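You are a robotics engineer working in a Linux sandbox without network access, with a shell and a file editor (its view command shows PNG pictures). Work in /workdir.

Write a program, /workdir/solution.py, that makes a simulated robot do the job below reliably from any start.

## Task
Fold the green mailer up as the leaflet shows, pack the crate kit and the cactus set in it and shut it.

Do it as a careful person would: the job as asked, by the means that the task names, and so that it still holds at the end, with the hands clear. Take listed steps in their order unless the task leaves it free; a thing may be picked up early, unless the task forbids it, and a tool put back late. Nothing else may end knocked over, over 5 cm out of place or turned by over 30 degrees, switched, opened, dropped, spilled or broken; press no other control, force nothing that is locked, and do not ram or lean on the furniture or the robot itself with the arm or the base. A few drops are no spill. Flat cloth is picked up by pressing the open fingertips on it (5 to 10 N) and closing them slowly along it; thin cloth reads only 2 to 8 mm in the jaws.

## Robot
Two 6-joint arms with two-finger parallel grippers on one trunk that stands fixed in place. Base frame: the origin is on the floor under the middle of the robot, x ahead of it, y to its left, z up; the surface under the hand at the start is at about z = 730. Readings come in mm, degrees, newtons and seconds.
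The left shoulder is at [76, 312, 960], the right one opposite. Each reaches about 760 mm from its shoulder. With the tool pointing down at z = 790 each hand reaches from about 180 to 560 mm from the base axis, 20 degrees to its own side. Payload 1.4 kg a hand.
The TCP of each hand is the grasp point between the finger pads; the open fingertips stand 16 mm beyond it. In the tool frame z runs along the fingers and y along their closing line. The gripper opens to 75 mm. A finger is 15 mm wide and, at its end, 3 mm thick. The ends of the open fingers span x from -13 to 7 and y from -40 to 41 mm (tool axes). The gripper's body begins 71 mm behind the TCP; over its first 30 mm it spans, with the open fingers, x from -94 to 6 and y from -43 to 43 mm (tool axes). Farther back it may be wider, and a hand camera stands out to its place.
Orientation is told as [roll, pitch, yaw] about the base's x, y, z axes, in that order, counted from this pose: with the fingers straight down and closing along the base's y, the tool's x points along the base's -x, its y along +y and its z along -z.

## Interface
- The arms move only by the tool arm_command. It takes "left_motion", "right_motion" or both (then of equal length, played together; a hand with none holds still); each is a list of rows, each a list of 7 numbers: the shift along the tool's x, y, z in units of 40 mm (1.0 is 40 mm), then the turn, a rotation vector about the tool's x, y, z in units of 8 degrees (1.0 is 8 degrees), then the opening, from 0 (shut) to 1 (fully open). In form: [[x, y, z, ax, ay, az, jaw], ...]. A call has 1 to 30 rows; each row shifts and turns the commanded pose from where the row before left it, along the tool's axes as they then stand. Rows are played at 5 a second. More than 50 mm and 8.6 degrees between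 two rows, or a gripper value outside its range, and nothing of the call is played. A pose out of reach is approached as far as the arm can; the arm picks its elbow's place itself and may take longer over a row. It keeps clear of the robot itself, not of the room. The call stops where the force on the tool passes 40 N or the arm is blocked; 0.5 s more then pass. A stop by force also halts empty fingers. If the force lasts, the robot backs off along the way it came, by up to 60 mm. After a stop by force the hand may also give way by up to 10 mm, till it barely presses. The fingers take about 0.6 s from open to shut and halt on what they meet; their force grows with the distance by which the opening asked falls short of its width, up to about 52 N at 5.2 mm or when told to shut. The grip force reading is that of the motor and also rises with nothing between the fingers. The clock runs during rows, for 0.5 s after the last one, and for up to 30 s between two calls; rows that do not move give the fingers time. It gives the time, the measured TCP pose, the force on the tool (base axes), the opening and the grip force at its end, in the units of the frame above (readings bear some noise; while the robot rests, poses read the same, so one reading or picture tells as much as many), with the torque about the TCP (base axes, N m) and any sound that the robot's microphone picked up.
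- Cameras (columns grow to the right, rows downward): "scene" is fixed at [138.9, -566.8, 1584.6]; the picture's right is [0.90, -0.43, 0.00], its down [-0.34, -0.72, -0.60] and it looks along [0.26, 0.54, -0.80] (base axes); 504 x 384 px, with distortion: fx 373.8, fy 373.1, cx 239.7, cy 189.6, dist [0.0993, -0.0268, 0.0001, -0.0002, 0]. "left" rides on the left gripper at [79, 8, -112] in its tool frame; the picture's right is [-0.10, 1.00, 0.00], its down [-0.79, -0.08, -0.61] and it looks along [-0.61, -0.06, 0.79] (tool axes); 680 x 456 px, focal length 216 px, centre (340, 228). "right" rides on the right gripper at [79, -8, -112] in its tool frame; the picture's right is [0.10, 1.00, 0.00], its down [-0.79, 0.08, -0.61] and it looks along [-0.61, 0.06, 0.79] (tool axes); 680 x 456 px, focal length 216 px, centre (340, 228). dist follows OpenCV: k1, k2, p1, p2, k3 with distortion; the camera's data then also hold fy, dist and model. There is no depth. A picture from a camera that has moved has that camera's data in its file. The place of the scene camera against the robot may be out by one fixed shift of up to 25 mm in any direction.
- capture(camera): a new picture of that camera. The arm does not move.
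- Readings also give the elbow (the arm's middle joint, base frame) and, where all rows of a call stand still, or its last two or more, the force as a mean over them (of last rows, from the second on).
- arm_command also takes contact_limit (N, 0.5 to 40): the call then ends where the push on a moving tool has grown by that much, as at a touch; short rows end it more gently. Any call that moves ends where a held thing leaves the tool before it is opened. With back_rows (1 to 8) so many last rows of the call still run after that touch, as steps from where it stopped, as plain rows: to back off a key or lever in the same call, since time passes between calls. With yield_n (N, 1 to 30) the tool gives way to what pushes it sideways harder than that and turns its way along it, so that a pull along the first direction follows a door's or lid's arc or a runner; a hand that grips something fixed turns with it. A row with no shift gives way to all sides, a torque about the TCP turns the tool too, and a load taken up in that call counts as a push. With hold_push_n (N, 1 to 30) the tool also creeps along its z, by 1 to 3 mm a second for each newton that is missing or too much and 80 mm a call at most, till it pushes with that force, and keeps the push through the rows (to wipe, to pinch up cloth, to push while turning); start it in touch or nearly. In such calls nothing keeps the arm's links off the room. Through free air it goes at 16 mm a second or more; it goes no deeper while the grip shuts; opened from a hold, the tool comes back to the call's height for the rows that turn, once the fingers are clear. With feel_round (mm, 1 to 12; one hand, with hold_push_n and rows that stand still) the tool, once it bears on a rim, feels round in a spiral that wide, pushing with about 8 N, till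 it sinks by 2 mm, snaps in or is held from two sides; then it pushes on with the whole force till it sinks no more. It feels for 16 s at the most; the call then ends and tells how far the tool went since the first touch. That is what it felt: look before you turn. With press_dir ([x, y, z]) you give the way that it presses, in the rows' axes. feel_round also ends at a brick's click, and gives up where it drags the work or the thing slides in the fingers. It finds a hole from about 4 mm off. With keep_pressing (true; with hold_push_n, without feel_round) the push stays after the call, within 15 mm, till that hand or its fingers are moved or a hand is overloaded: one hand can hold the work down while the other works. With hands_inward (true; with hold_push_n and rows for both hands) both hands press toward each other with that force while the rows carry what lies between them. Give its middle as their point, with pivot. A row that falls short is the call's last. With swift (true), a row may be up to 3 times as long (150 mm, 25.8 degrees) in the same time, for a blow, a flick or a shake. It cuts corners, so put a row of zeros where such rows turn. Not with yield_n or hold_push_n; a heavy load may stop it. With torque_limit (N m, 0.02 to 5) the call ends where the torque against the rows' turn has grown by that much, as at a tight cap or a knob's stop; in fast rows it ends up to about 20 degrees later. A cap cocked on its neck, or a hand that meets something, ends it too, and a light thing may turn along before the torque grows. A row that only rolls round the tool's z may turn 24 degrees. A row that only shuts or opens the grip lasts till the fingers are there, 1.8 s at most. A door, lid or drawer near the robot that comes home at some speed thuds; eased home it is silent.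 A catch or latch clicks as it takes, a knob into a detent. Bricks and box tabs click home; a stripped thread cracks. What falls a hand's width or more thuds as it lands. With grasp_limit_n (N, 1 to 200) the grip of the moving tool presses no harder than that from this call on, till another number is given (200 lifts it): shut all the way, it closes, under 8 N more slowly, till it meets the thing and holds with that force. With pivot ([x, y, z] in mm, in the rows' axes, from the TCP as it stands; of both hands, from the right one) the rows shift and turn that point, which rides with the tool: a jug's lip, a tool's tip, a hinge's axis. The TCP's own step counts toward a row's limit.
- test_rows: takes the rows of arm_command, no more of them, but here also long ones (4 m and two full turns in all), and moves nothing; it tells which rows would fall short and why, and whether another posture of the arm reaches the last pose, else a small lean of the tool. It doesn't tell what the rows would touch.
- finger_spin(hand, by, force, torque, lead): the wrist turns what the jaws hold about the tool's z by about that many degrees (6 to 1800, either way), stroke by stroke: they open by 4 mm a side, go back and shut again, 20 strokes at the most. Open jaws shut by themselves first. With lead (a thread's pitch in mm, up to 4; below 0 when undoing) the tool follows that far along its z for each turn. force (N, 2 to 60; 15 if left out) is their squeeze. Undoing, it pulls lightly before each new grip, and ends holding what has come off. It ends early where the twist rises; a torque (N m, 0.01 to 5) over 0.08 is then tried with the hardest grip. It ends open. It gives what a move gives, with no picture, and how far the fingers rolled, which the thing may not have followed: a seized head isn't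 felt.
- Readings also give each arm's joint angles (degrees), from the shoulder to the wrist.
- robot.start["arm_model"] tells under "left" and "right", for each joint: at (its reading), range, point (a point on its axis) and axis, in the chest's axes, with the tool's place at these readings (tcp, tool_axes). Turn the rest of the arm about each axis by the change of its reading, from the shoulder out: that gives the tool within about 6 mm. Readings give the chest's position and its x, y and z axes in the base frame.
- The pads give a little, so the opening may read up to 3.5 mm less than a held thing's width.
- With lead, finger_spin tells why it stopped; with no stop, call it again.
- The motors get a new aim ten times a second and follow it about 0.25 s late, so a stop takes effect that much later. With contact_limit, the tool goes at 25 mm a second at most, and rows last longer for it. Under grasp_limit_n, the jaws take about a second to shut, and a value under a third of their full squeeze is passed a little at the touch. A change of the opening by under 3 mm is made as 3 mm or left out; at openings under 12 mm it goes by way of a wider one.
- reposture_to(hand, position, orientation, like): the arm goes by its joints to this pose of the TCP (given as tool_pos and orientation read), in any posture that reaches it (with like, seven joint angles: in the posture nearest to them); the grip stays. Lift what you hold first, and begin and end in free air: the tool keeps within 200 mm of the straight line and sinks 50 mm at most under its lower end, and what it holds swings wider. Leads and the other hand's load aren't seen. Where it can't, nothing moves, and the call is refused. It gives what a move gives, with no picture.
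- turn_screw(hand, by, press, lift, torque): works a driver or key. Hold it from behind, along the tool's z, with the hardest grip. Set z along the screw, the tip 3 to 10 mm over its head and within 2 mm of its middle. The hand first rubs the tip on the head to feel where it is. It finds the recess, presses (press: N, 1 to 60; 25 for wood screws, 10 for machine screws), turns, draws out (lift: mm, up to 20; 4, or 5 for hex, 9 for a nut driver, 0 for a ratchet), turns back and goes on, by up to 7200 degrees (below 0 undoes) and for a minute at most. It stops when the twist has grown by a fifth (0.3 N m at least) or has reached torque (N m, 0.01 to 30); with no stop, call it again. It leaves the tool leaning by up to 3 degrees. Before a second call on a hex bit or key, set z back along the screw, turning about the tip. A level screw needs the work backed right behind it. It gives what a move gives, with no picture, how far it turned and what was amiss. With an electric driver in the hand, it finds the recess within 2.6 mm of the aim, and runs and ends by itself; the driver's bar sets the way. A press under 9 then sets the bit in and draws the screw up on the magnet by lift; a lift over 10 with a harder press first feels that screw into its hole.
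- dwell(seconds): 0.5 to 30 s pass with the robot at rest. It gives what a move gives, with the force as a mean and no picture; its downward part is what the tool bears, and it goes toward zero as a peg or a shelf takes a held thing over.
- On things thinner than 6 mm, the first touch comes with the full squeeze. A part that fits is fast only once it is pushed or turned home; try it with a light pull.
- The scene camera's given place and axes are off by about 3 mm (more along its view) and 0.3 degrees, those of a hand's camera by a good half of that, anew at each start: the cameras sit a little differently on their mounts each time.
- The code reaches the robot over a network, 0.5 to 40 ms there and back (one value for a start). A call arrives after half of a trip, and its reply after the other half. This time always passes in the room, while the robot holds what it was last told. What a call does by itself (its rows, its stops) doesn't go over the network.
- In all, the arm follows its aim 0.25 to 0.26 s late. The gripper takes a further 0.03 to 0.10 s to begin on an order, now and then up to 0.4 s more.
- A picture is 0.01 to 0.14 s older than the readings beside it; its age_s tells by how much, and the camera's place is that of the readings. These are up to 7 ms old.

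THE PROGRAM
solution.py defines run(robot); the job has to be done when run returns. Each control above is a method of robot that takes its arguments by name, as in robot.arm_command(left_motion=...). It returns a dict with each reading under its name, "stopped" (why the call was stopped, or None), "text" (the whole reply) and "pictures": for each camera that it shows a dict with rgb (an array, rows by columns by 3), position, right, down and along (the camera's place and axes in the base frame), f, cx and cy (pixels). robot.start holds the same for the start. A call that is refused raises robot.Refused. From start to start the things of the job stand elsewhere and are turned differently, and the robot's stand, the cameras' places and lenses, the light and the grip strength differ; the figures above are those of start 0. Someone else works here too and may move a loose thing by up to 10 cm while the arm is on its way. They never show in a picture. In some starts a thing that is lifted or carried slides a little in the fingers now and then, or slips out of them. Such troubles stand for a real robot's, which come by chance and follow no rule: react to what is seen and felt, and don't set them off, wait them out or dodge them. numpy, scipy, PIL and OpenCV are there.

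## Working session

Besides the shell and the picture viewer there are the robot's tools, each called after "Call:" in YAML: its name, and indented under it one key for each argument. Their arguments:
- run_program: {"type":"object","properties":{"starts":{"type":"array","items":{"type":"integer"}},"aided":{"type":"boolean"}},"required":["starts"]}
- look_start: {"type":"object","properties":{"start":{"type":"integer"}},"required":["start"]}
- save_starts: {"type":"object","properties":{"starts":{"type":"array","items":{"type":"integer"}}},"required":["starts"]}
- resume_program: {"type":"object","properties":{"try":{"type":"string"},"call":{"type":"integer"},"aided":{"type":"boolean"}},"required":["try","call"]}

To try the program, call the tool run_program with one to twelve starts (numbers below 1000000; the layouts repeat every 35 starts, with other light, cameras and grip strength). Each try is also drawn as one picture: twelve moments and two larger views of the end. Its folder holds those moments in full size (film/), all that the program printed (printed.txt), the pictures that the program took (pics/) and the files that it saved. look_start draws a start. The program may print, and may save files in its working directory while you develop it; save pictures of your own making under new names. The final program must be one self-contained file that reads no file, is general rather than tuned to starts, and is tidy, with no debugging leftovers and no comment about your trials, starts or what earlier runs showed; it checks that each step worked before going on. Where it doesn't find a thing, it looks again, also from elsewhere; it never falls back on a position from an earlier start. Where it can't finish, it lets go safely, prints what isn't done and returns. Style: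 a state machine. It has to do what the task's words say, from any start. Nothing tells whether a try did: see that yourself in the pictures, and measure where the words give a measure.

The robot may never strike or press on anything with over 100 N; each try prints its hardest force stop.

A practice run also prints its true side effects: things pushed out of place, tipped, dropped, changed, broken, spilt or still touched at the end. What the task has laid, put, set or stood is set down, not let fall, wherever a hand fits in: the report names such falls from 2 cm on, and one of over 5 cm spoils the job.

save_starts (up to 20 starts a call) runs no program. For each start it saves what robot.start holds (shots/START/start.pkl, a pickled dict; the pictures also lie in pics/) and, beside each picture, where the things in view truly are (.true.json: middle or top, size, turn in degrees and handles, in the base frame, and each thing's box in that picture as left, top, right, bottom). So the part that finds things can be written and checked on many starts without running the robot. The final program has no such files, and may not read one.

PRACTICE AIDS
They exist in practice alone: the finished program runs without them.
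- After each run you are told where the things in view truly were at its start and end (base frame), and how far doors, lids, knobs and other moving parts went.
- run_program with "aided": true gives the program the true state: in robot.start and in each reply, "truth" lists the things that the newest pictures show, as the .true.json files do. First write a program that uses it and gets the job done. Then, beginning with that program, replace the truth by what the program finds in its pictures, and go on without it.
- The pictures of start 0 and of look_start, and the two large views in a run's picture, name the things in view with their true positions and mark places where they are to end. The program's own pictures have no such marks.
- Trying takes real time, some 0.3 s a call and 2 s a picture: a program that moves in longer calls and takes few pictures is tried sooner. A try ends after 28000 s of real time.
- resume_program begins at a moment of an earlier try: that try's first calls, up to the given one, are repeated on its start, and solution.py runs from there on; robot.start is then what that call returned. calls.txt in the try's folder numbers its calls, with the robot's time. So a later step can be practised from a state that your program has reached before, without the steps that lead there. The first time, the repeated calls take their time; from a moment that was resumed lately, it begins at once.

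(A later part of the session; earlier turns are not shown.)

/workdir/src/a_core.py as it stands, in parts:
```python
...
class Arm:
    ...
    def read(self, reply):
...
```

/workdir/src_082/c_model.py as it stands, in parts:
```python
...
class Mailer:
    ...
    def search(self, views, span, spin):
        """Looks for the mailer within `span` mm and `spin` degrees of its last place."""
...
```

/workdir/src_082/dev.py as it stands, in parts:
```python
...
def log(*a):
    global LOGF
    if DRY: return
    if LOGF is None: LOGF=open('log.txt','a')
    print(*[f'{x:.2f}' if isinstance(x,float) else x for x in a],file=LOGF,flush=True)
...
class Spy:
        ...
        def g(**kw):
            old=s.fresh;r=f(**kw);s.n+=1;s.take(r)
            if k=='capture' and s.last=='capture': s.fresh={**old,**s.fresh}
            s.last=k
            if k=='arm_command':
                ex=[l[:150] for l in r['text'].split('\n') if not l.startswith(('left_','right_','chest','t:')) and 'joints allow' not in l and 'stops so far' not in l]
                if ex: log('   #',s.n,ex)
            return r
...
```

```bash
cd /workdir && for d in 205 206 207; do echo "== $d"; awk '/^CK s10/,0' runs/083_start$d/log.txt | cut -c1-190 | head -30; done
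```

```text
== 205
CK s10 roll the right side call 272 t 618 01:54 cpu 45
275 took l:(40,-53,43) e(-1,1,-0) F(0,-0,1) g2 :: F=80 B=80 |420,-4,-88
278 up r:(98,-3,106) e(3,-1,-3) F(1,1,-2) g0 l:(39,-54,42) e(3,-1,-2) F(0,-1,6) g2 :: F=85 Ro=80 Rt=5 Ri=4 |418,-4,-88
279 seen r 0.97 [415.2  -0.9 -88.1] B~77 Lfe~82 Rfe~83 Ro~79 ::  |418,-4,-88
280 over r:(51,2,32) e(-1,4,5) F(3,-3,2) g36 l:(38,-54,42) e(4,-0,-2) F(1,-2,6) g2 :: Rfe=90 Rbe=95 Ro=90 Rt=78 Ri=62 |418,-3,-88
282 shut r:(76,3,25) e(1,6,5) F(-2,2,2) g8 :: Rbe=90 Rt=61 Ri=119 |418,-3,-88
283 rocked r:(77,-0,20) e(2,3,2) F(-1,2,14) g9 :: Rt=70 Ri=110 |418,-3,-88
284 left r:(78,-23,86) e(-1,1,1) F(-1,1,0) g36 :: Rfe=88 Rbe=87 Ro=52 Rt=42 Ri=64 |418,-3,-88
287 pressed r:(71,-4,57) e(-7,-2,-4) F(-1,-1,20) g0 :: Rbe=110 Ro=58 Rt=44 Ri=74 |418,-3,-88
293 pressed r:(68,-4,57) e(-4,-3,-5) F(-1,-1,20) g0 :: B=81 Rfe=93 Rbe=118 Ro=56 Rt=46 |418,-3,-88
299 pressed r:(82,-5,56) e(-1,-3,-6) F(0,-1,22) g0 :: Rfe=91 Rbe=107 Ro=50 |418,-3,-88
MISHAP the right tab is not in its slot ['roll_side']
CK r316 RETRY the right tab is not in its slot call 316 t 700 01:58 cpu 47
319 seen lrs 0.84 [420.   -1.6 -87.8] F~81 B~79 Lfe~82 Rfe~83 Ro~85 Rt~76 Ri~41 :: Rfe=88 Rt=42 Ri=64 |418,-4,-88
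321 took l:(39,-53,43) e(-1,1,-0) F(1,-1,0) g2 :: F=81 B=79 Rbe=102 |425,-2,-88
323 up r:(71,-3,63) e(5,-0,-4) F(1,-1,-3) g75 l:(39,-51,42) e(3,2,-2) F(0,-0,6) g2 :: F=85 Ro=70 |425,-2,-88
324 seen r 0.80 [421.6   0.1 -87.3] B~77 Lfe~82 Rfe~83 Ro~69 Rt~76 Ri~41 ::  |425,-2,-88
325 over r:(38,-5,39) e(-5,-2,10) F(5,-9,10) g54 l:(38,-53,42) e(3,2,-2) F(0,-1,6) g2 :: B=86 Rbe=141 Ro=77 Rt=-8 Ri=121 |426,-1,-87
327 shut r:(36,3,31) e(-15,6,10) F(-2,1,1) g57 :: Rbe=137 Rt=3 Ri=111 |431,2,-86
328 left r:(83,-28,75) e(3,-3,-10) F(-1,3,-5) g56 :: F=93 B=80 Lo=14 Rbe=103 Ro=63 Rt=-1 |413,-23,-90 tilt 15
MISHAP the right tab is not in its slot ['roll_side']
CK r344 RETRY the right tab is not in its slot call 344 t 750 02:00 cpu 52
347 seen lrs 0.89 [419.4 -15.6 -87.4] F~81 B~77 Lfe~82 Rfe~83 Ro~48 Rt~34 Ri~46 :: Lo=0 Ro=50 Rt=10 Ri=68 |418,-17,-88
349 lid l:(26,42,139) e(2,-1,-4) F(0,2,3) g2 :: F=83 B=90 |420,-17,-87
355 took l:(38,-54,43) e(-1,1,-0) F(0,-0,0) g2 :: F=81 B=80 |424,-17,-87
357 up r:(69,-3,64) e(3,0,-3) F(2,-1,-1) g75 l:(40,-51,41) e(2,-0,-2) F(0,-2,7) g2 :: F=86 Ro=72 Rt=18 |423,-16,-87
358 seen r 0.82 [420.2 -15.2 -86.8] B~78 Lfe~82 Rfe~83 Ro~77 Rt~34 Ri~46 ::  |423,-16,-87
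359 over r:(57,-3,28) e(16,-1,1) F(5,-5,6) g58 l:(41,-52,41) e(3,1,-2) F(0,-1,6) g2 :: Ro=50 Rt=24 Ri=96 |425,-14,-87
361 shut r:(53,-1,26) e(3,2,6) F(0,-1,2) g58 :: B=82 Rbe=122 Ro=60 Rt=23 |425,-14,-86
362 left r:(83,-28,76) e(3,-3,-9) F(-2,4,-5) g58 :: F=93 Lo=11 Rbe=103 Ro=65 Rt=-2 Ri=94 |414,-36,-90 tilt 13
== 206
CK s10 roll the right side call 260 t 574 01:53 cpu 36
262 took r:(16,-50,31) e(-1,2,1) F(0,-1,0) g2 :: F=81 B=80 |435,-10,-88
272 seen lrs 0.79 [404.4  -0.4 -89.8]  ::  |406,4,-89
277 took l:(40,-56,42) e(-0,-2,-1) F(-0,-0,0) g3 ::  |407,5,-89
280 up r:(98,-3,106) e(3,-0,-2) F(0,-0,-1) g0 l:(40,-54,41) e(4,-1,-3) F(0,-1,7) g3 :: F=86 Ro=79 Rt=5 Ri=4 |407,5,-89
281 seen r 0.96 [404.2   2.6 -89.9] B~77 Ro~78 ::  |407,5,-89
282 over r:(52,1,33) e(-1,4,6) F(2,-2,4) g34 l:(37,-55,40) e(4,-1,-3) F(0,-2,7) g3 :: Rbe=92 Ro=89 Rt=79 Ri=64 |407,5,-89
284 shut r:(74,3,25) e(-0,6,5) F(-1,2,0) g8 :: Rbe=90 Rt=60 Ri=120 |408,5,-89
285 rocked r:(75,-1,20) e(-1,2,2) F(-1,3,12) g9 :: Rfe=90 Rt=69 Ri=111 |408,5,-89
286 left r:(80,-25,85) e(0,-0,-0) F(-1,2,-1) g36 :: Rbe=87 Ro=52 Rt=42 Ri=65 |407,5,-89
289 pressed r:(72,-3,58) e(-5,-2,-4) F(-0,-2,20) g0 :: Rbe=105 Ro=56 Rt=41 Ri=78 |407,5,-89
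295 pressed r:(65,-3,58) e(-8,-2,-4) F(-1,-1,22) g0 :: Rbe=114 Ro=59 Rt=44 Ri=74 |408,5,-89
301 pressed r:(77,-4,58) e(-5,-3,-5) F(-1,-2,21) g0 :: Rbe=101 Ro=52 |408,5,-89
MISHAP the right tab is not in its slot ['roll_side']
CK r318 RETRY the right tab is not in its slot call 318 t 676 01:57 cpu 39
321 seen lrs 0.90 [409.7   1.6 -89.6] F~82 B~80 Ro~92 Rt~49 Ri~71 :: Rbe=90 Ri=65 |408,5,-89
325 took l:(40,-55,42) e(1,-2,-2) F(-0,1,0) g3 :: F=82 |413,6,-88
327 up r:(71,-4,63) e(4,-0,-3) F(1,-0,-0) g75 l:(40,-53,40) e(3,-1,-3) F(0,-1,6) g3 :: F=86 Ro=70 Rt=42 |413,5,-88
328 seen r 0.82 [409.8   3.2 -89. ] B~77 Ro~69 Rt~49 Ri~71 ::  |413,5,-88
329 over r:(40,-1,42) e(-2,2,14) F(4,-8,11) g56 l:(41,-52,40) e(5,2,-3) F(2,-1,4) g3 :: B=82 Rbe=120 Ro=73 Rt=-2 Ri=116 |418,9,-87
331 shut r:(34,7,36) e(-16,10,14) F(-2,-0,3) g58 :: B=84 Rbe=127 Ro=77 Rt=5 Ri=109 |423,12,-86
332 left r:(83,-27,76) e(3,-2,-9) F(-2,4,-8) g57 :: F=93 B=81 Lo=12 Rbe=92 Ro=64 Rt=-0 |402,-15,-90 tilt 13
MISHAP the right tab is not in its slot ['roll_side']
CK r348 RETRY the right tab is not in its slot call 348 t 727 01:59 cpu 44
351 seen lrs 0.95 [406.4 -14.8 -89.3] F~82 B~78 Ro~46 Rt~43 Ri~40 :: Lo=-0 Ro=50 Rt=14 Ri=66 |406,-12,-89
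356 took l:(39,-53,43) e(1,1,-1) F(-1,1,0) g3 :: F=82 B=78 |412,-11,-88
358 up r:(70,-3,64) e(3,-1,-2) F(1,-1,-2) g75 l:(41,-52,41) e(2,-1,-2) F(1,-2,6) g3 :: F=86 Ro=71 Rt=24 |411,-11,-88
359 seen r 0.88 [407.5 -13.7 -88.8] B~75 Ro~76 Rt~43 Ri~40 ::  |411,-11,-88
360 over r:(55,-4,30) e(15,-2,3) F(5,-4,9) g58 l:(41,-53,41) e(3,0,-2) F(2,-2,6) g3 :: Rbe=104 Ro=52 Ri=97 |413,-9,-88
362 shut r:(49,-1,27) e(0,2,8) F(0,-0,4) g59 :: B=82 Rbe=125 Ro=62 Rt=21 |415,-8,-87
== 207
CK s10 roll the right side call 249 t 550 01:52 cpu 36
251 took l:(39,-55,42) e(-1,0,-0) F(0,-0,0) g2 :: F=82 B=79 |391,-12,-88
254 up r:(97,-3,106) e(3,-1,-3) F(1,-0,-1) g0 l:(40,-53,41) e(3,-1,-2) F(1,-1,7) g2 :: F=86 Ro=81 Rt=5 Ri=4 |391,-12,-88
255 seen r 0.91 [399.1  -9.9 -88.1] B~77 Lfe~84 Ro~81 ::  |391,-12,-88
256 over r:(51,2,31) e(-1,5,5) F(2,-1,3) g36 l:(40,-52,41) e(3,-1,-2) F(-0,-1,7) g2 :: Rbe=95 Ro=90 Rt=78 Ri=63 |391,-12,-88
258 shut r:(75,3,25) e(1,6,4) F(0,1,4) g8 :: Rbe=90 Rt=60 Ri=119 |391,-12,-88
259 rocked r:(77,1,21) e(1,4,3) F(1,-1,14) g9 :: Rt=68 Ri=112 |391,-12,-88
260 left r:(79,-25,85) e(-1,0,-0) F(-1,1,0) g36 :: Rbe=87 Ro=52 Rt=42 Ri=64 |391,-12,-88
265 pressed r:(70,-2,59) e(-8,-0,-2) F(-0,-3,22) g0 :: Rbe=109 Ro=58 Rt=45 Ri=73 |391,-12,-88
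271 pressed r:(60,-1,58) e(-12,0,-4) F(1,-2,21) g0 :: B=85 Rbe=139 Ro=63 |391,-12,-88
277 pressed r:(75,-1,58) e(-7,0,-3) F(1,-2,21) g0 :: B=81 Rbe=115 Ro=54 Rt=47 |391,-12,-88
MISHAP the right tab is not in its slot ['roll_side']
CK r294 RETRY the right tab is not in its slot call 294 t 634 01:55 cpu 39
297 seen lrs 0.96 [402.9  -9.8 -87.8] F~82 B~78 Lfe~84 Ro~48 Rt~56 Ri~45 :: Ro=51 Rt=42 Ri=64 |391,-12,-88
299 took l:(39,-53,44) e(-0,1,0) F(0,-1,0) g2 :: F=82 B=78 Rbe=98 |395,-12,-88
301 up r:(71,-4,63) e(4,-1,-3) F(1,0,-1) g75 l:(39,-51,42) e(2,0,-1) F(1,-1,6) g2 :: F=86 Ro=72 |395,-12,-88
302 seen r 0.78 [403.2 -11.8 -87.5] B~76 Lfe~84 Ro~79 Rt~56 Ri~45 ::  |395,-12,-88
303 over r:(39,1,43) e(-3,5,15) F(2,-6,13) g56 l:(44,-50,42) e(4,4,-1) F(1,1,4) g2 :: B=81 Rbe=126 Rt=-2 Ri=116 |400,-8,-87
305 shut r:(35,7,35) e(-15,10,13) F(-3,-2,3) g58 :: Rbe=128 Ro=74 Rt=7 Ri=108 |402,-6,-86
306 left r:(83,-27,78) e(3,-2,-7) F(-3,4,-6) g58 :: F=93 B=79 Lo=13 Rbe=98 Ro=61 Rt=1 |382,-32,-90 tilt 14
MISHAP the right tab is not in its slot ['roll_side']
CK r322 RETRY the right tab is not in its slot call 322 t 685 01:57 cpu 44
325 seen lrs 0.94 [396.8 -25.6 -88. ] F~82 B~76 Ro~49 Rt~37 Ri~46 :: Ro=50 Rt=15 Ri=66 |385,-27,-88
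328 took r:(13,-51,29) e(-2,1,-0) F(0,-0,-1) g2 :: F=82 B=76 Lo=0 Rt=24 |388,-25,-89
336 seen lrs 0.88 [404.9   0.2 -90.5] Lfe~84 Rt~37 Ri~46 ::  |394,-2,-91
338 lid l:(26,44,140) e(1,-3,-3) F(0,-2,2) g2 :: B=90 |391,-2,-90
344 took l:(40,-56,40) e(0,0,-2) F(0,-0,-0) g2 :: B=79 |394,-2,-91
346 up r:(71,-2,62) e(4,1,-4) F(2,-0,0) g75 l:(41,-54,40) e(4,-2,-4) F(0,-2,6) g2 :: F=87 Ro=71 |392,-1,-91
347 seen r 0.78 [400.2  -1.6 -90.4] B~77 Lfe~84 Ro~79 Rt~37 Ri~46 ::  |392,-1,-91
348 over r:(52,-2,34) e(12,1,7) F(6,-5,11) g58 l:(44,-50,40) e(5,-2,-4) F(1,-1,6) g2 :: Rbe=113 Ro=55 Rt=19 Ri=101 |393,0,-91
```

```bash
cd /workdir && for d in runs/082_* runs/083_*; do python3 - $d <<'E'
import sys,re
L=open(sys.argv[1]+'/log.txt').read().split('\n');out=[]
for i,l in enumerate(L):
    if l.startswith(('CK s10','CK s12')):
        s=''
        for m in L[i+1:i+22]:
            if m.startswith(('CK','MISH')): break
            k=re.match(r'\d+ (shut|rocked|left|pressed) (.*)',m)
            if k:
                a=re.findall(r'[RL][ti]=(-?\d+)',m);g=re.search(r'\((.*?)\) e\((.*?)\) F\((.*?)\) g(\d+)',m)
                s+=f' {k[1][0]}:'+(f'{g[1]} e{g[2]} F{g[3].split(",")[2]} g{g[4]}' if k[1] in('shut','rocked') else '')+' '+'/'.join(re.findall(r'[RL]([ti]=-?\d+)',m))
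            if 'click' in m: s+=' C'
        print(sys.argv[1][5:8],sys.argv[1][-3:],l[16:17],s[:150])
E
done; sed -n '/def lock_tab/,$p' src/g_4.py | head -5 >/dev/null
```

```text
082 142 r  s:75,1,24 e1,5,4 F1 g9 t=61/i=119 C r:76,-2,18 e0,1,0 F11 g9 t=80/i=101 l: 
082 142 l  s:73,3,26 e-1,7,6 F3 g9 t=67/i=113 C r:74,1,21 e-1,4,3 F14 g9 t=87/i=93 l: 
082 144 r  s:75,3,25 e1,6,5 F0 g8 t=60/i=119 r:76,-1,19 e0,2,1 F11 g9 t=73/i=107 l:  C p: t=81/i=98
082 144 l  s:69,1,25 e-6,4,4 F-0 g8 t=62/i=117 r:69,-2,19 e-6,1,1 F10 g9 t=78/i=102 l:  C p: t=84/i=96
082 149 r  s:74,2,25 e-0,6,5 F2 g9 t=62/i=117 C r:75,-2,18 e-1,1,0 F11 g9 t=80/i=100 l: 
082 149 l  s:75,4,27 e-0,8,7 F2 g9 t=64/i=116 C r:76,0,20 e0,3,2 F13 g9 t=83/i=97 l: 
082 150 r  s:77,2,24 e2,5,4 F4 g9 t=61/i=119 C r:78,-0,20 e2,3,2 F12 g9 t=80/i=101 l: 
082 150 l  s:71,4,27 e-2,8,7 F2 g8 t=61/i=119 C r:71,-1,20 e-5,2,2 F11 g9 t=82/i=98 l: 
082 153 r  s:75,3,26 e-0,7,6 F2 g8 t=62/i=118 r:76,-2,19 e0,1,1 F11 g9 t=76/i=104 l:  C p: t=82/i=98
082 153 l  s:74,4,26 e-1,7,6 F1 g9 t=65/i=114 C r:75,1,20 e-0,4,2 F13 g9 t=85/i=96 l: 
082 154 r  s:77,1,24 e1,5,4 F1 g9 t=61/i=119 C r:79,-1,18 e3,2,0 F12 g9 t=80/i=100 l: 
082 154 l  s:71,5,28 e-3,8,8 F1 g9 t=68/i=112 C r:72,4,24 e-3,7,6 F14 g9 t=88/i=92 l: 
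082 158 r  s:76,2,24 e1,6,4 F1 g9 t=63/i=117 C r:77,-1,19 e1,2,1 F12 g9 t=80/i=100 l: 
082 158 l  s:73,5,27 e-1,8,7 F2 g9 t=62/i=118 C r:75,2,20 e-1,5,2 F11 g9 t=84/i=96 l: 
082 160 r  s:75,3,25 e1,6,5 F3 g9 t=61/i=119 r:76,-2,18 e0,1,-0 F14 g9 t=74/i=106 l:  C p: t=81/i=98
082 160 l  s:73,4,27 e-2,8,7 F2 g8 t=62/i=118 C r:75,3,24 e-1,6,6 F14 g9 t=83/i=98 l: 
082 167 r  s:73,4,25 e-1,6,5 F6 g8 t=62/i=118 C r:71,-1,19 e-4,2,1 F10 g9 t=82/i=98 l: 
082 167 l  s:74,4,26 e-1,7,5 F2 g9 t=62/i=118 C r:75,1,20 e-0,4,2 F11 g9 t=85/i=95 l: 
082 171 r  s:75,3,25 e-0,6,5 F0 g9 t=62/i=118 C r:75,-1,19 e-0,2,1 F13 g9 t=80/i=100 l: 
082 171 l  s:73,4,27 e-1,8,7 F2 g9 t=65/i=115 C r:75,2,21 e-0,5,3 F14 g9 t=84/i=96 l: 
082 172 r  s:75,3,25 e1,6,5 F-0 g9 t=61/i=119 C r:76,2,21 e1,5,3 F15 g9 t=80/i=100 l: t=78
082 172 l  s:73,5,27 e-1,8,6 F2 g9 t=66/i=114 C r:74,2,22 e-2,5,4 F12 g9 t=87/i=94 l: 
083 177 r  s:74,2,25 e-1,5,5 F1 g8 t=62/i=118 C r:75,-2,19 e-0,1,1 F11 g9 t=80/i=100 l: t=78
083 177 l  s:74,3,25 e-0,6,5 F3 g8 t=65/i=115 C r:76,0,19 e0,3,1 F12 g9 t=84/i=96 l: 
083 184 r  s:75,1,24 e-0,5,5 F1 g8 t=62/i=118 r:76,-2,18 e0,1,-0 F11 g9 t=77/i=104 l: t=75 C p: t=83/i=96
083 184 l  s:75,5,27 e1,8,7 F0 g9 t=65/i=115 C r:76,1,20 e0,4,2 F13 g9 t=82/i=98 l: 
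083 189 r  s:75,3,26 e0,7,7 F2 g9 t=61/i=119 C r:78,0,21 e2,3,3 F14 g9 t=81/i=100 l: 
083 189 l  s:74,4,28 e-0,7,7 F1 g8 t=61/i=119 C r:75,3,24 e-1,6,6 F14 g9 t=83/i=98 l: 
083 195 r  s:71,3,27 e-2,7,7 F1 g9 t=61/i=119 C r:71,-2,20 e-5,1,2 F11 g9 t=81/i=99 l: 
083 195 l  s:75,4,28 e-0,7,8 F2 g8 t=62/i=118 C r:77,3,24 e2,6,6 F17 g9 t=85/i=96 l: 
083 198 r  s:76,3,25 e1,6,4 F-0 g9 t=61/i=118 r:75,-2,19 e-1,1,1 F13 g9 t=75/i=106 l:  C p: t=81/i=98
083 198 l  s:74,5,27 e1,7,6 F3 g9 t=65/i=115 C r:76,3,22 e0,6,4 F12 g9 t=81/i=99 l: 
083 202 r  s:75,4,26 e0,7,6 F1 g9 t=62/i=118 C r:73,-1,18 e-2,2,0 F10 g9 t=80/i=100 l: 
083 202 l  s:72,4,26 e-1,7,6 F2 g9 t=66/i=114 C r:73,1,19 e-2,4,1 F12 g9 t=85/i=96 l: 
083 205 r  s:76,3,25 e1,6,5 F2 g8 t=61/i=119 r:77,-0,20 e2,3,2 F14 g9 t=70/i=110 l: t=42/i=64 p: t=44/i=74 p: t=46 p: 
083 206 r  s:74,3,25 e-0,6,5 F0 g8 t=60/i=120 r:75,-1,20 e-1,2,2 F12 g9 t=69/i=111 l: t=42/i=65 p: t=41/i=78 p: t=44/i=74 p: 
083 207 r  s:75,3,25 e1,6,4 F4 g8 t=60/i=119 r:77,1,21 e1,4,3 F14 g9 t=68/i=112 l: t=42/i=64 p: t=45/i=73 p:  p: t=47
```

```bash
cd /workdir && for d in 184 177 195 202 189 198; do echo "== $d"; awk '/^CK s18/,0' runs/083_start$d/log.txt | grep -v "^CK" | cut -c1-150 | head -11; done
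```

```text
== 184
555 seen r 0.80 [401.3  -3.1 -92.2] lid~2 tuck~56 Rt~84 ::  |414,-1,-92
560 bent r:(1,-6,115) e(1,6,0) F(1,-1,6) g37 :: lid=14 tuck=132 |413,0,-92
562 36 r:(2,-22,98) e(2,-1,-4) F(-0,2,2) g40 :: lid=7 tuck=134 |392,0,-92
563 46 r:(2,-31,90) e(2,-3,0) F(-1,2,3) g40 :: lid=13 |386,0,-91
   # 564 ['stopped in row 3 (right hand): the held thing left the tool; the commanded pose is now the measured one']
566 55 r:(0,-33,77) e(1,-2,-1) F(2,-1,4) g40 :: lid=23 |385,1,-91
567 64 r:(0,-32,64) e(0,1,0) F(2,-1,5) g40 :: lid=32 |385,1,-91
568 opened r:(1,-0,87) e(1,5,2) F(-2,1,4) g66 :: lid=16 tuck=88 |376,0,-89
573 home r:(-3,9,78) e(-4,20,13) F(3,-0,19) g66 :: lid=40 |379,0,-89 tilt 17
580 seen lrs 0.87 [361.6  -3.7 -88.5] lid~23 tuck~73 Rt~84 Rw~90 ::  |372,0,-88
583 took l:(17,-48,28) e(0,-0,-2) F(0,0,1) g0 :: lid=22 tuck=77 |411,-93,-79
== 177
534 seen r 0.85 [402.2  -1.2 -90.1] lid~3 tuck~57 Rt~84 Ri~96 ::  |408,0,-90
536 bent r:(1,-6,115) e(1,6,-0) F(2,-2,6) g38 :: lid=14 tuck=131 |406,0,-90
538 36 r:(0,-13,103) e(0,7,0) F(-1,5,3) g38 :: lid=12 tuck=136 |397,0,-91
539 46 r:(-1,-28,90) e(-1,-1,0) F(-1,3,4) g38 :: lid=16 |382,0,-90
540 55 r:(-1,-30,81) e(-1,1,3) F(-0,3,2) g38 :: lid=23 |382,0,-90
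541 64 r:(-2,-32,69) e(-2,0,4) F(1,0,6) g39 :: lid=33 |381,0,-90
542 opened r:(-1,1,87) e(-1,5,3) F(-1,3,6) g66 :: lid=16 tuck=87 |371,-1,-88
   # 547 ['stopped in row 4 (right hand): the arm was blocked; the commanded pose is now the measured one']
MISHAP a move was cut short: stopped in row 4 (right hand): the arm was blocked; the commanded pose is now the measured one ['shut_lid']
559 seen lrs 0.90 [381.4  -0.7 -85.2] lid~22 tuck~77 Rt~84 Ri~96 :: lid=19 tuck=80 |387,1,-85
564 took r:(15,-48,29) e(-1,-0,-1) F(-1,-0,1) g0 ::  |411,90,-93
== 195
525 seen r 0.87 [396.6  -9.7 -90.9] lid~3 tuck~54 Rt~84 Ri~96 ::  |398,14,-88
527 bent r:(0,-6,117) e(1,5,1) F(-0,1,5) g39 :: lid=10 tuck=129 |392,14,-88
529 36 r:(-0,-15,105) e(-0,5,2) F(-1,3,4) g39 :: lid=20 tuck=133 |392,14,-88
531 46 r:(-1,-24,93) e(-1,2,3) F(0,0,4) g39 :: lid=31 |392,14,-88
532 55 r:(-1,-30,80) e(-1,1,2) F(-1,1,5) g39 :: lid=43 |392,14,-88
534 64 r:(-1,-36,61) e(-1,-4,-4) F(1,0,4) g39 :: lid=64 tuck=130 |392,14,-88
535 opened r:(2,-4,80) e(1,0,-3) F(-2,3,3) g66 :: tuck=106 |387,12,-89
538 home r:(3,-12,59) e(3,-3,-3) F(-1,1,9) g66 :: lid=92 tuck=88 |386,11,-89
545 seen lrs 0.82 [389.3  -9.8 -91.7] lid~87 tuck~80 Rt~84 Ri~96 Rw~90 ::  |388,11,-89
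== 202
553 seen r 0.81 [403.4  -1.  -88.4] lid~2 tuck~56 Rt~84 Ri~96 ::  |414,4,-87
555 bent r:(0,-8,116) e(0,4,1) F(0,1,5) g38 :: lid=14 tuck=132 |411,5,-87
557 36 r:(-0,-16,104) e(-0,4,1) F(-0,3,4) g38 :: lid=23 tuck=134 |411,5,-87
559 46 r:(-1,-24,92) e(-1,3,3) F(-0,2,4) g38 :: lid=34 |411,5,-87
560 55 r:(-1,-29,80) e(-1,2,3) F(-0,1,4) g38 :: lid=45 |411,5,-87
561 64 r:(-1,-36,62) e(-1,-4,-5) F(-0,-0,6) g38 :: lid=66 tuck=130 |411,5,-87
562 opened r:(3,-11,73) e(3,-6,-9) F(-1,3,2) g67 :: lid=79 tuck=99 |403,1,-88
567 home r:(2,-14,61) e(2,-4,-0) F(4,-4,16) g66 :: lid=92 tuck=88 |403,0,-88
574 seen lrs 0.86 [396.1  -6.7 -88.8] lid~86 tuck~81 Rt~84 Ri~96 ::  |407,1,-87
== 189
680 seen r 0.87 [420.9  -1.2 -90.8] lid~4 tuck~59 Rt~84 Ri~96 ::  |411,10,-90
682 bent r:(1,-5,117) e(1,6,1) F(0,1,4) g38 :: lid=13 tuck=130 |411,10,-90
684 36 r:(1,-12,105) e(1,7,2) F(-1,3,3) g38 :: lid=18 tuck=135 |409,10,-90
686 46 r:(0,-21,93) e(0,4,3) F(2,0,4) g39 :: lid=29 |408,10,-90
687 55 r:(-0,-30,81) e(-0,-1,2) F(0,3,4) g39 :: lid=44 tuck=132 |408,10,-90
689 64 r:(1,-39,59) e(1,-8,-8) F(1,-0,5) g38 :: lid=69 tuck=125 |408,10,-90
690 opened r:(2,-2,81) e(1,1,-3) F(-0,2,1) g66 :: lid=63 tuck=106 |405,10,-90
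693 home r:(3,-10,59) e(3,-2,-4) F(-0,0,8) g66 :: lid=92 tuck=88 |402,9,-90
700 seen lrs 0.77 [414.5  -2.6 -90.6] lid~87 tuck~77 Rt~84 Ri~96 Rw~90 ::  |405,9,-89
== 198
616 seen r 0.83 [405.7   0.9 -85.4] lid~7 tuck~53 Rt~84 Ri~96 ::  |410,3,-84
621 bent r:(1,-11,116) e(0,-1,1) F(-0,1,5) g38 :: lid=22 tuck=123 |410,3,-84
622 36 r:(-0,-18,106) e(1,2,2) F(-0,3,4) g38 :: lid=28 tuck=128 |409,3,-85
623 46 r:(-0,-26,93) e(-0,1,2) F(-0,0,5) g38 :: lid=39 |409,3,-85
624 55 r:(0,-30,80) e(0,0,2) F(-1,2,3) g38 :: lid=50 |409,3,-85
625 64 r:(-0,-34,63) e(-1,-2,-2) F(-0,0,4) g39 :: lid=64 |409,3,-85
626 opened r:(1,2,84) e(1,6,-2) F(-1,3,3) g66 :: tuck=106 |406,2,-85
630 home r:(2,-11,61) e(2,-1,-1) F(1,1,11) g66 :: lid=92 tuck=88 |401,1,-86
637 seen lrs 0.81 [397.8  -3.3 -86.6] lid~87 tuck~87 Lw~90 Rt~84 Ri~96 Rw~90 ::  |403,2,-86
```

```bash
cd /workdir && ls && wc src/*.py && cat b.sh && ls runs | tail -15
```

```text
__pycache__
b.sh
build.sh
crop.py
d.sh
dry.py
ed.py
film.py
l.sh
old
pics
runs
shots
show.py
side.py
solution.py
src
src_082
start0
t.sh
tmp
   405   2242  17327 src/a_core.py
    99    645   5187 src/b_view.py
   262   1839  14008 src/c_model.py
    99    823   6039 src/c_pack.py
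    57    322   2762 src/d_cal.py
    98    401   5380 src/dev.py
    37    159   2791 src/dry_dev.py
   142    858   6763 src/e_hand.py
   120    888   6941 src/f_job.py
   128    860   7015 src/g_1.py
   114    708   6431 src/g_2.py
    62    379   3055 src/g_3.py
   104    669   6001 src/g_4.py
   175   1151   9742 src/g_5.py
   115    808   6834 src/g_6.py
   111    609   5944 src/g_7.py
     3      4     45 src/x.py
    33    171   1837 src/x1.py
    17     44    558 src/x2.py
  2181  13580 114660 total
#!/bin/bash
cd /workdir/src; cat a_core.py b_view.py c_model.py c_pack.py d_cal.py e_hand.py f_job.py g_*.py dev.py ${1:-x.py} > ../solution.py 2>/dev/null; cd ..; python3 -m py_compile solution.py
082_start167
082_start171
082_start172
083_start177
083_start184
083_start186
083_start188
083_start189
083_start194
083_start195
083_start198
083_start202
083_start205
083_start206
083_start207
```

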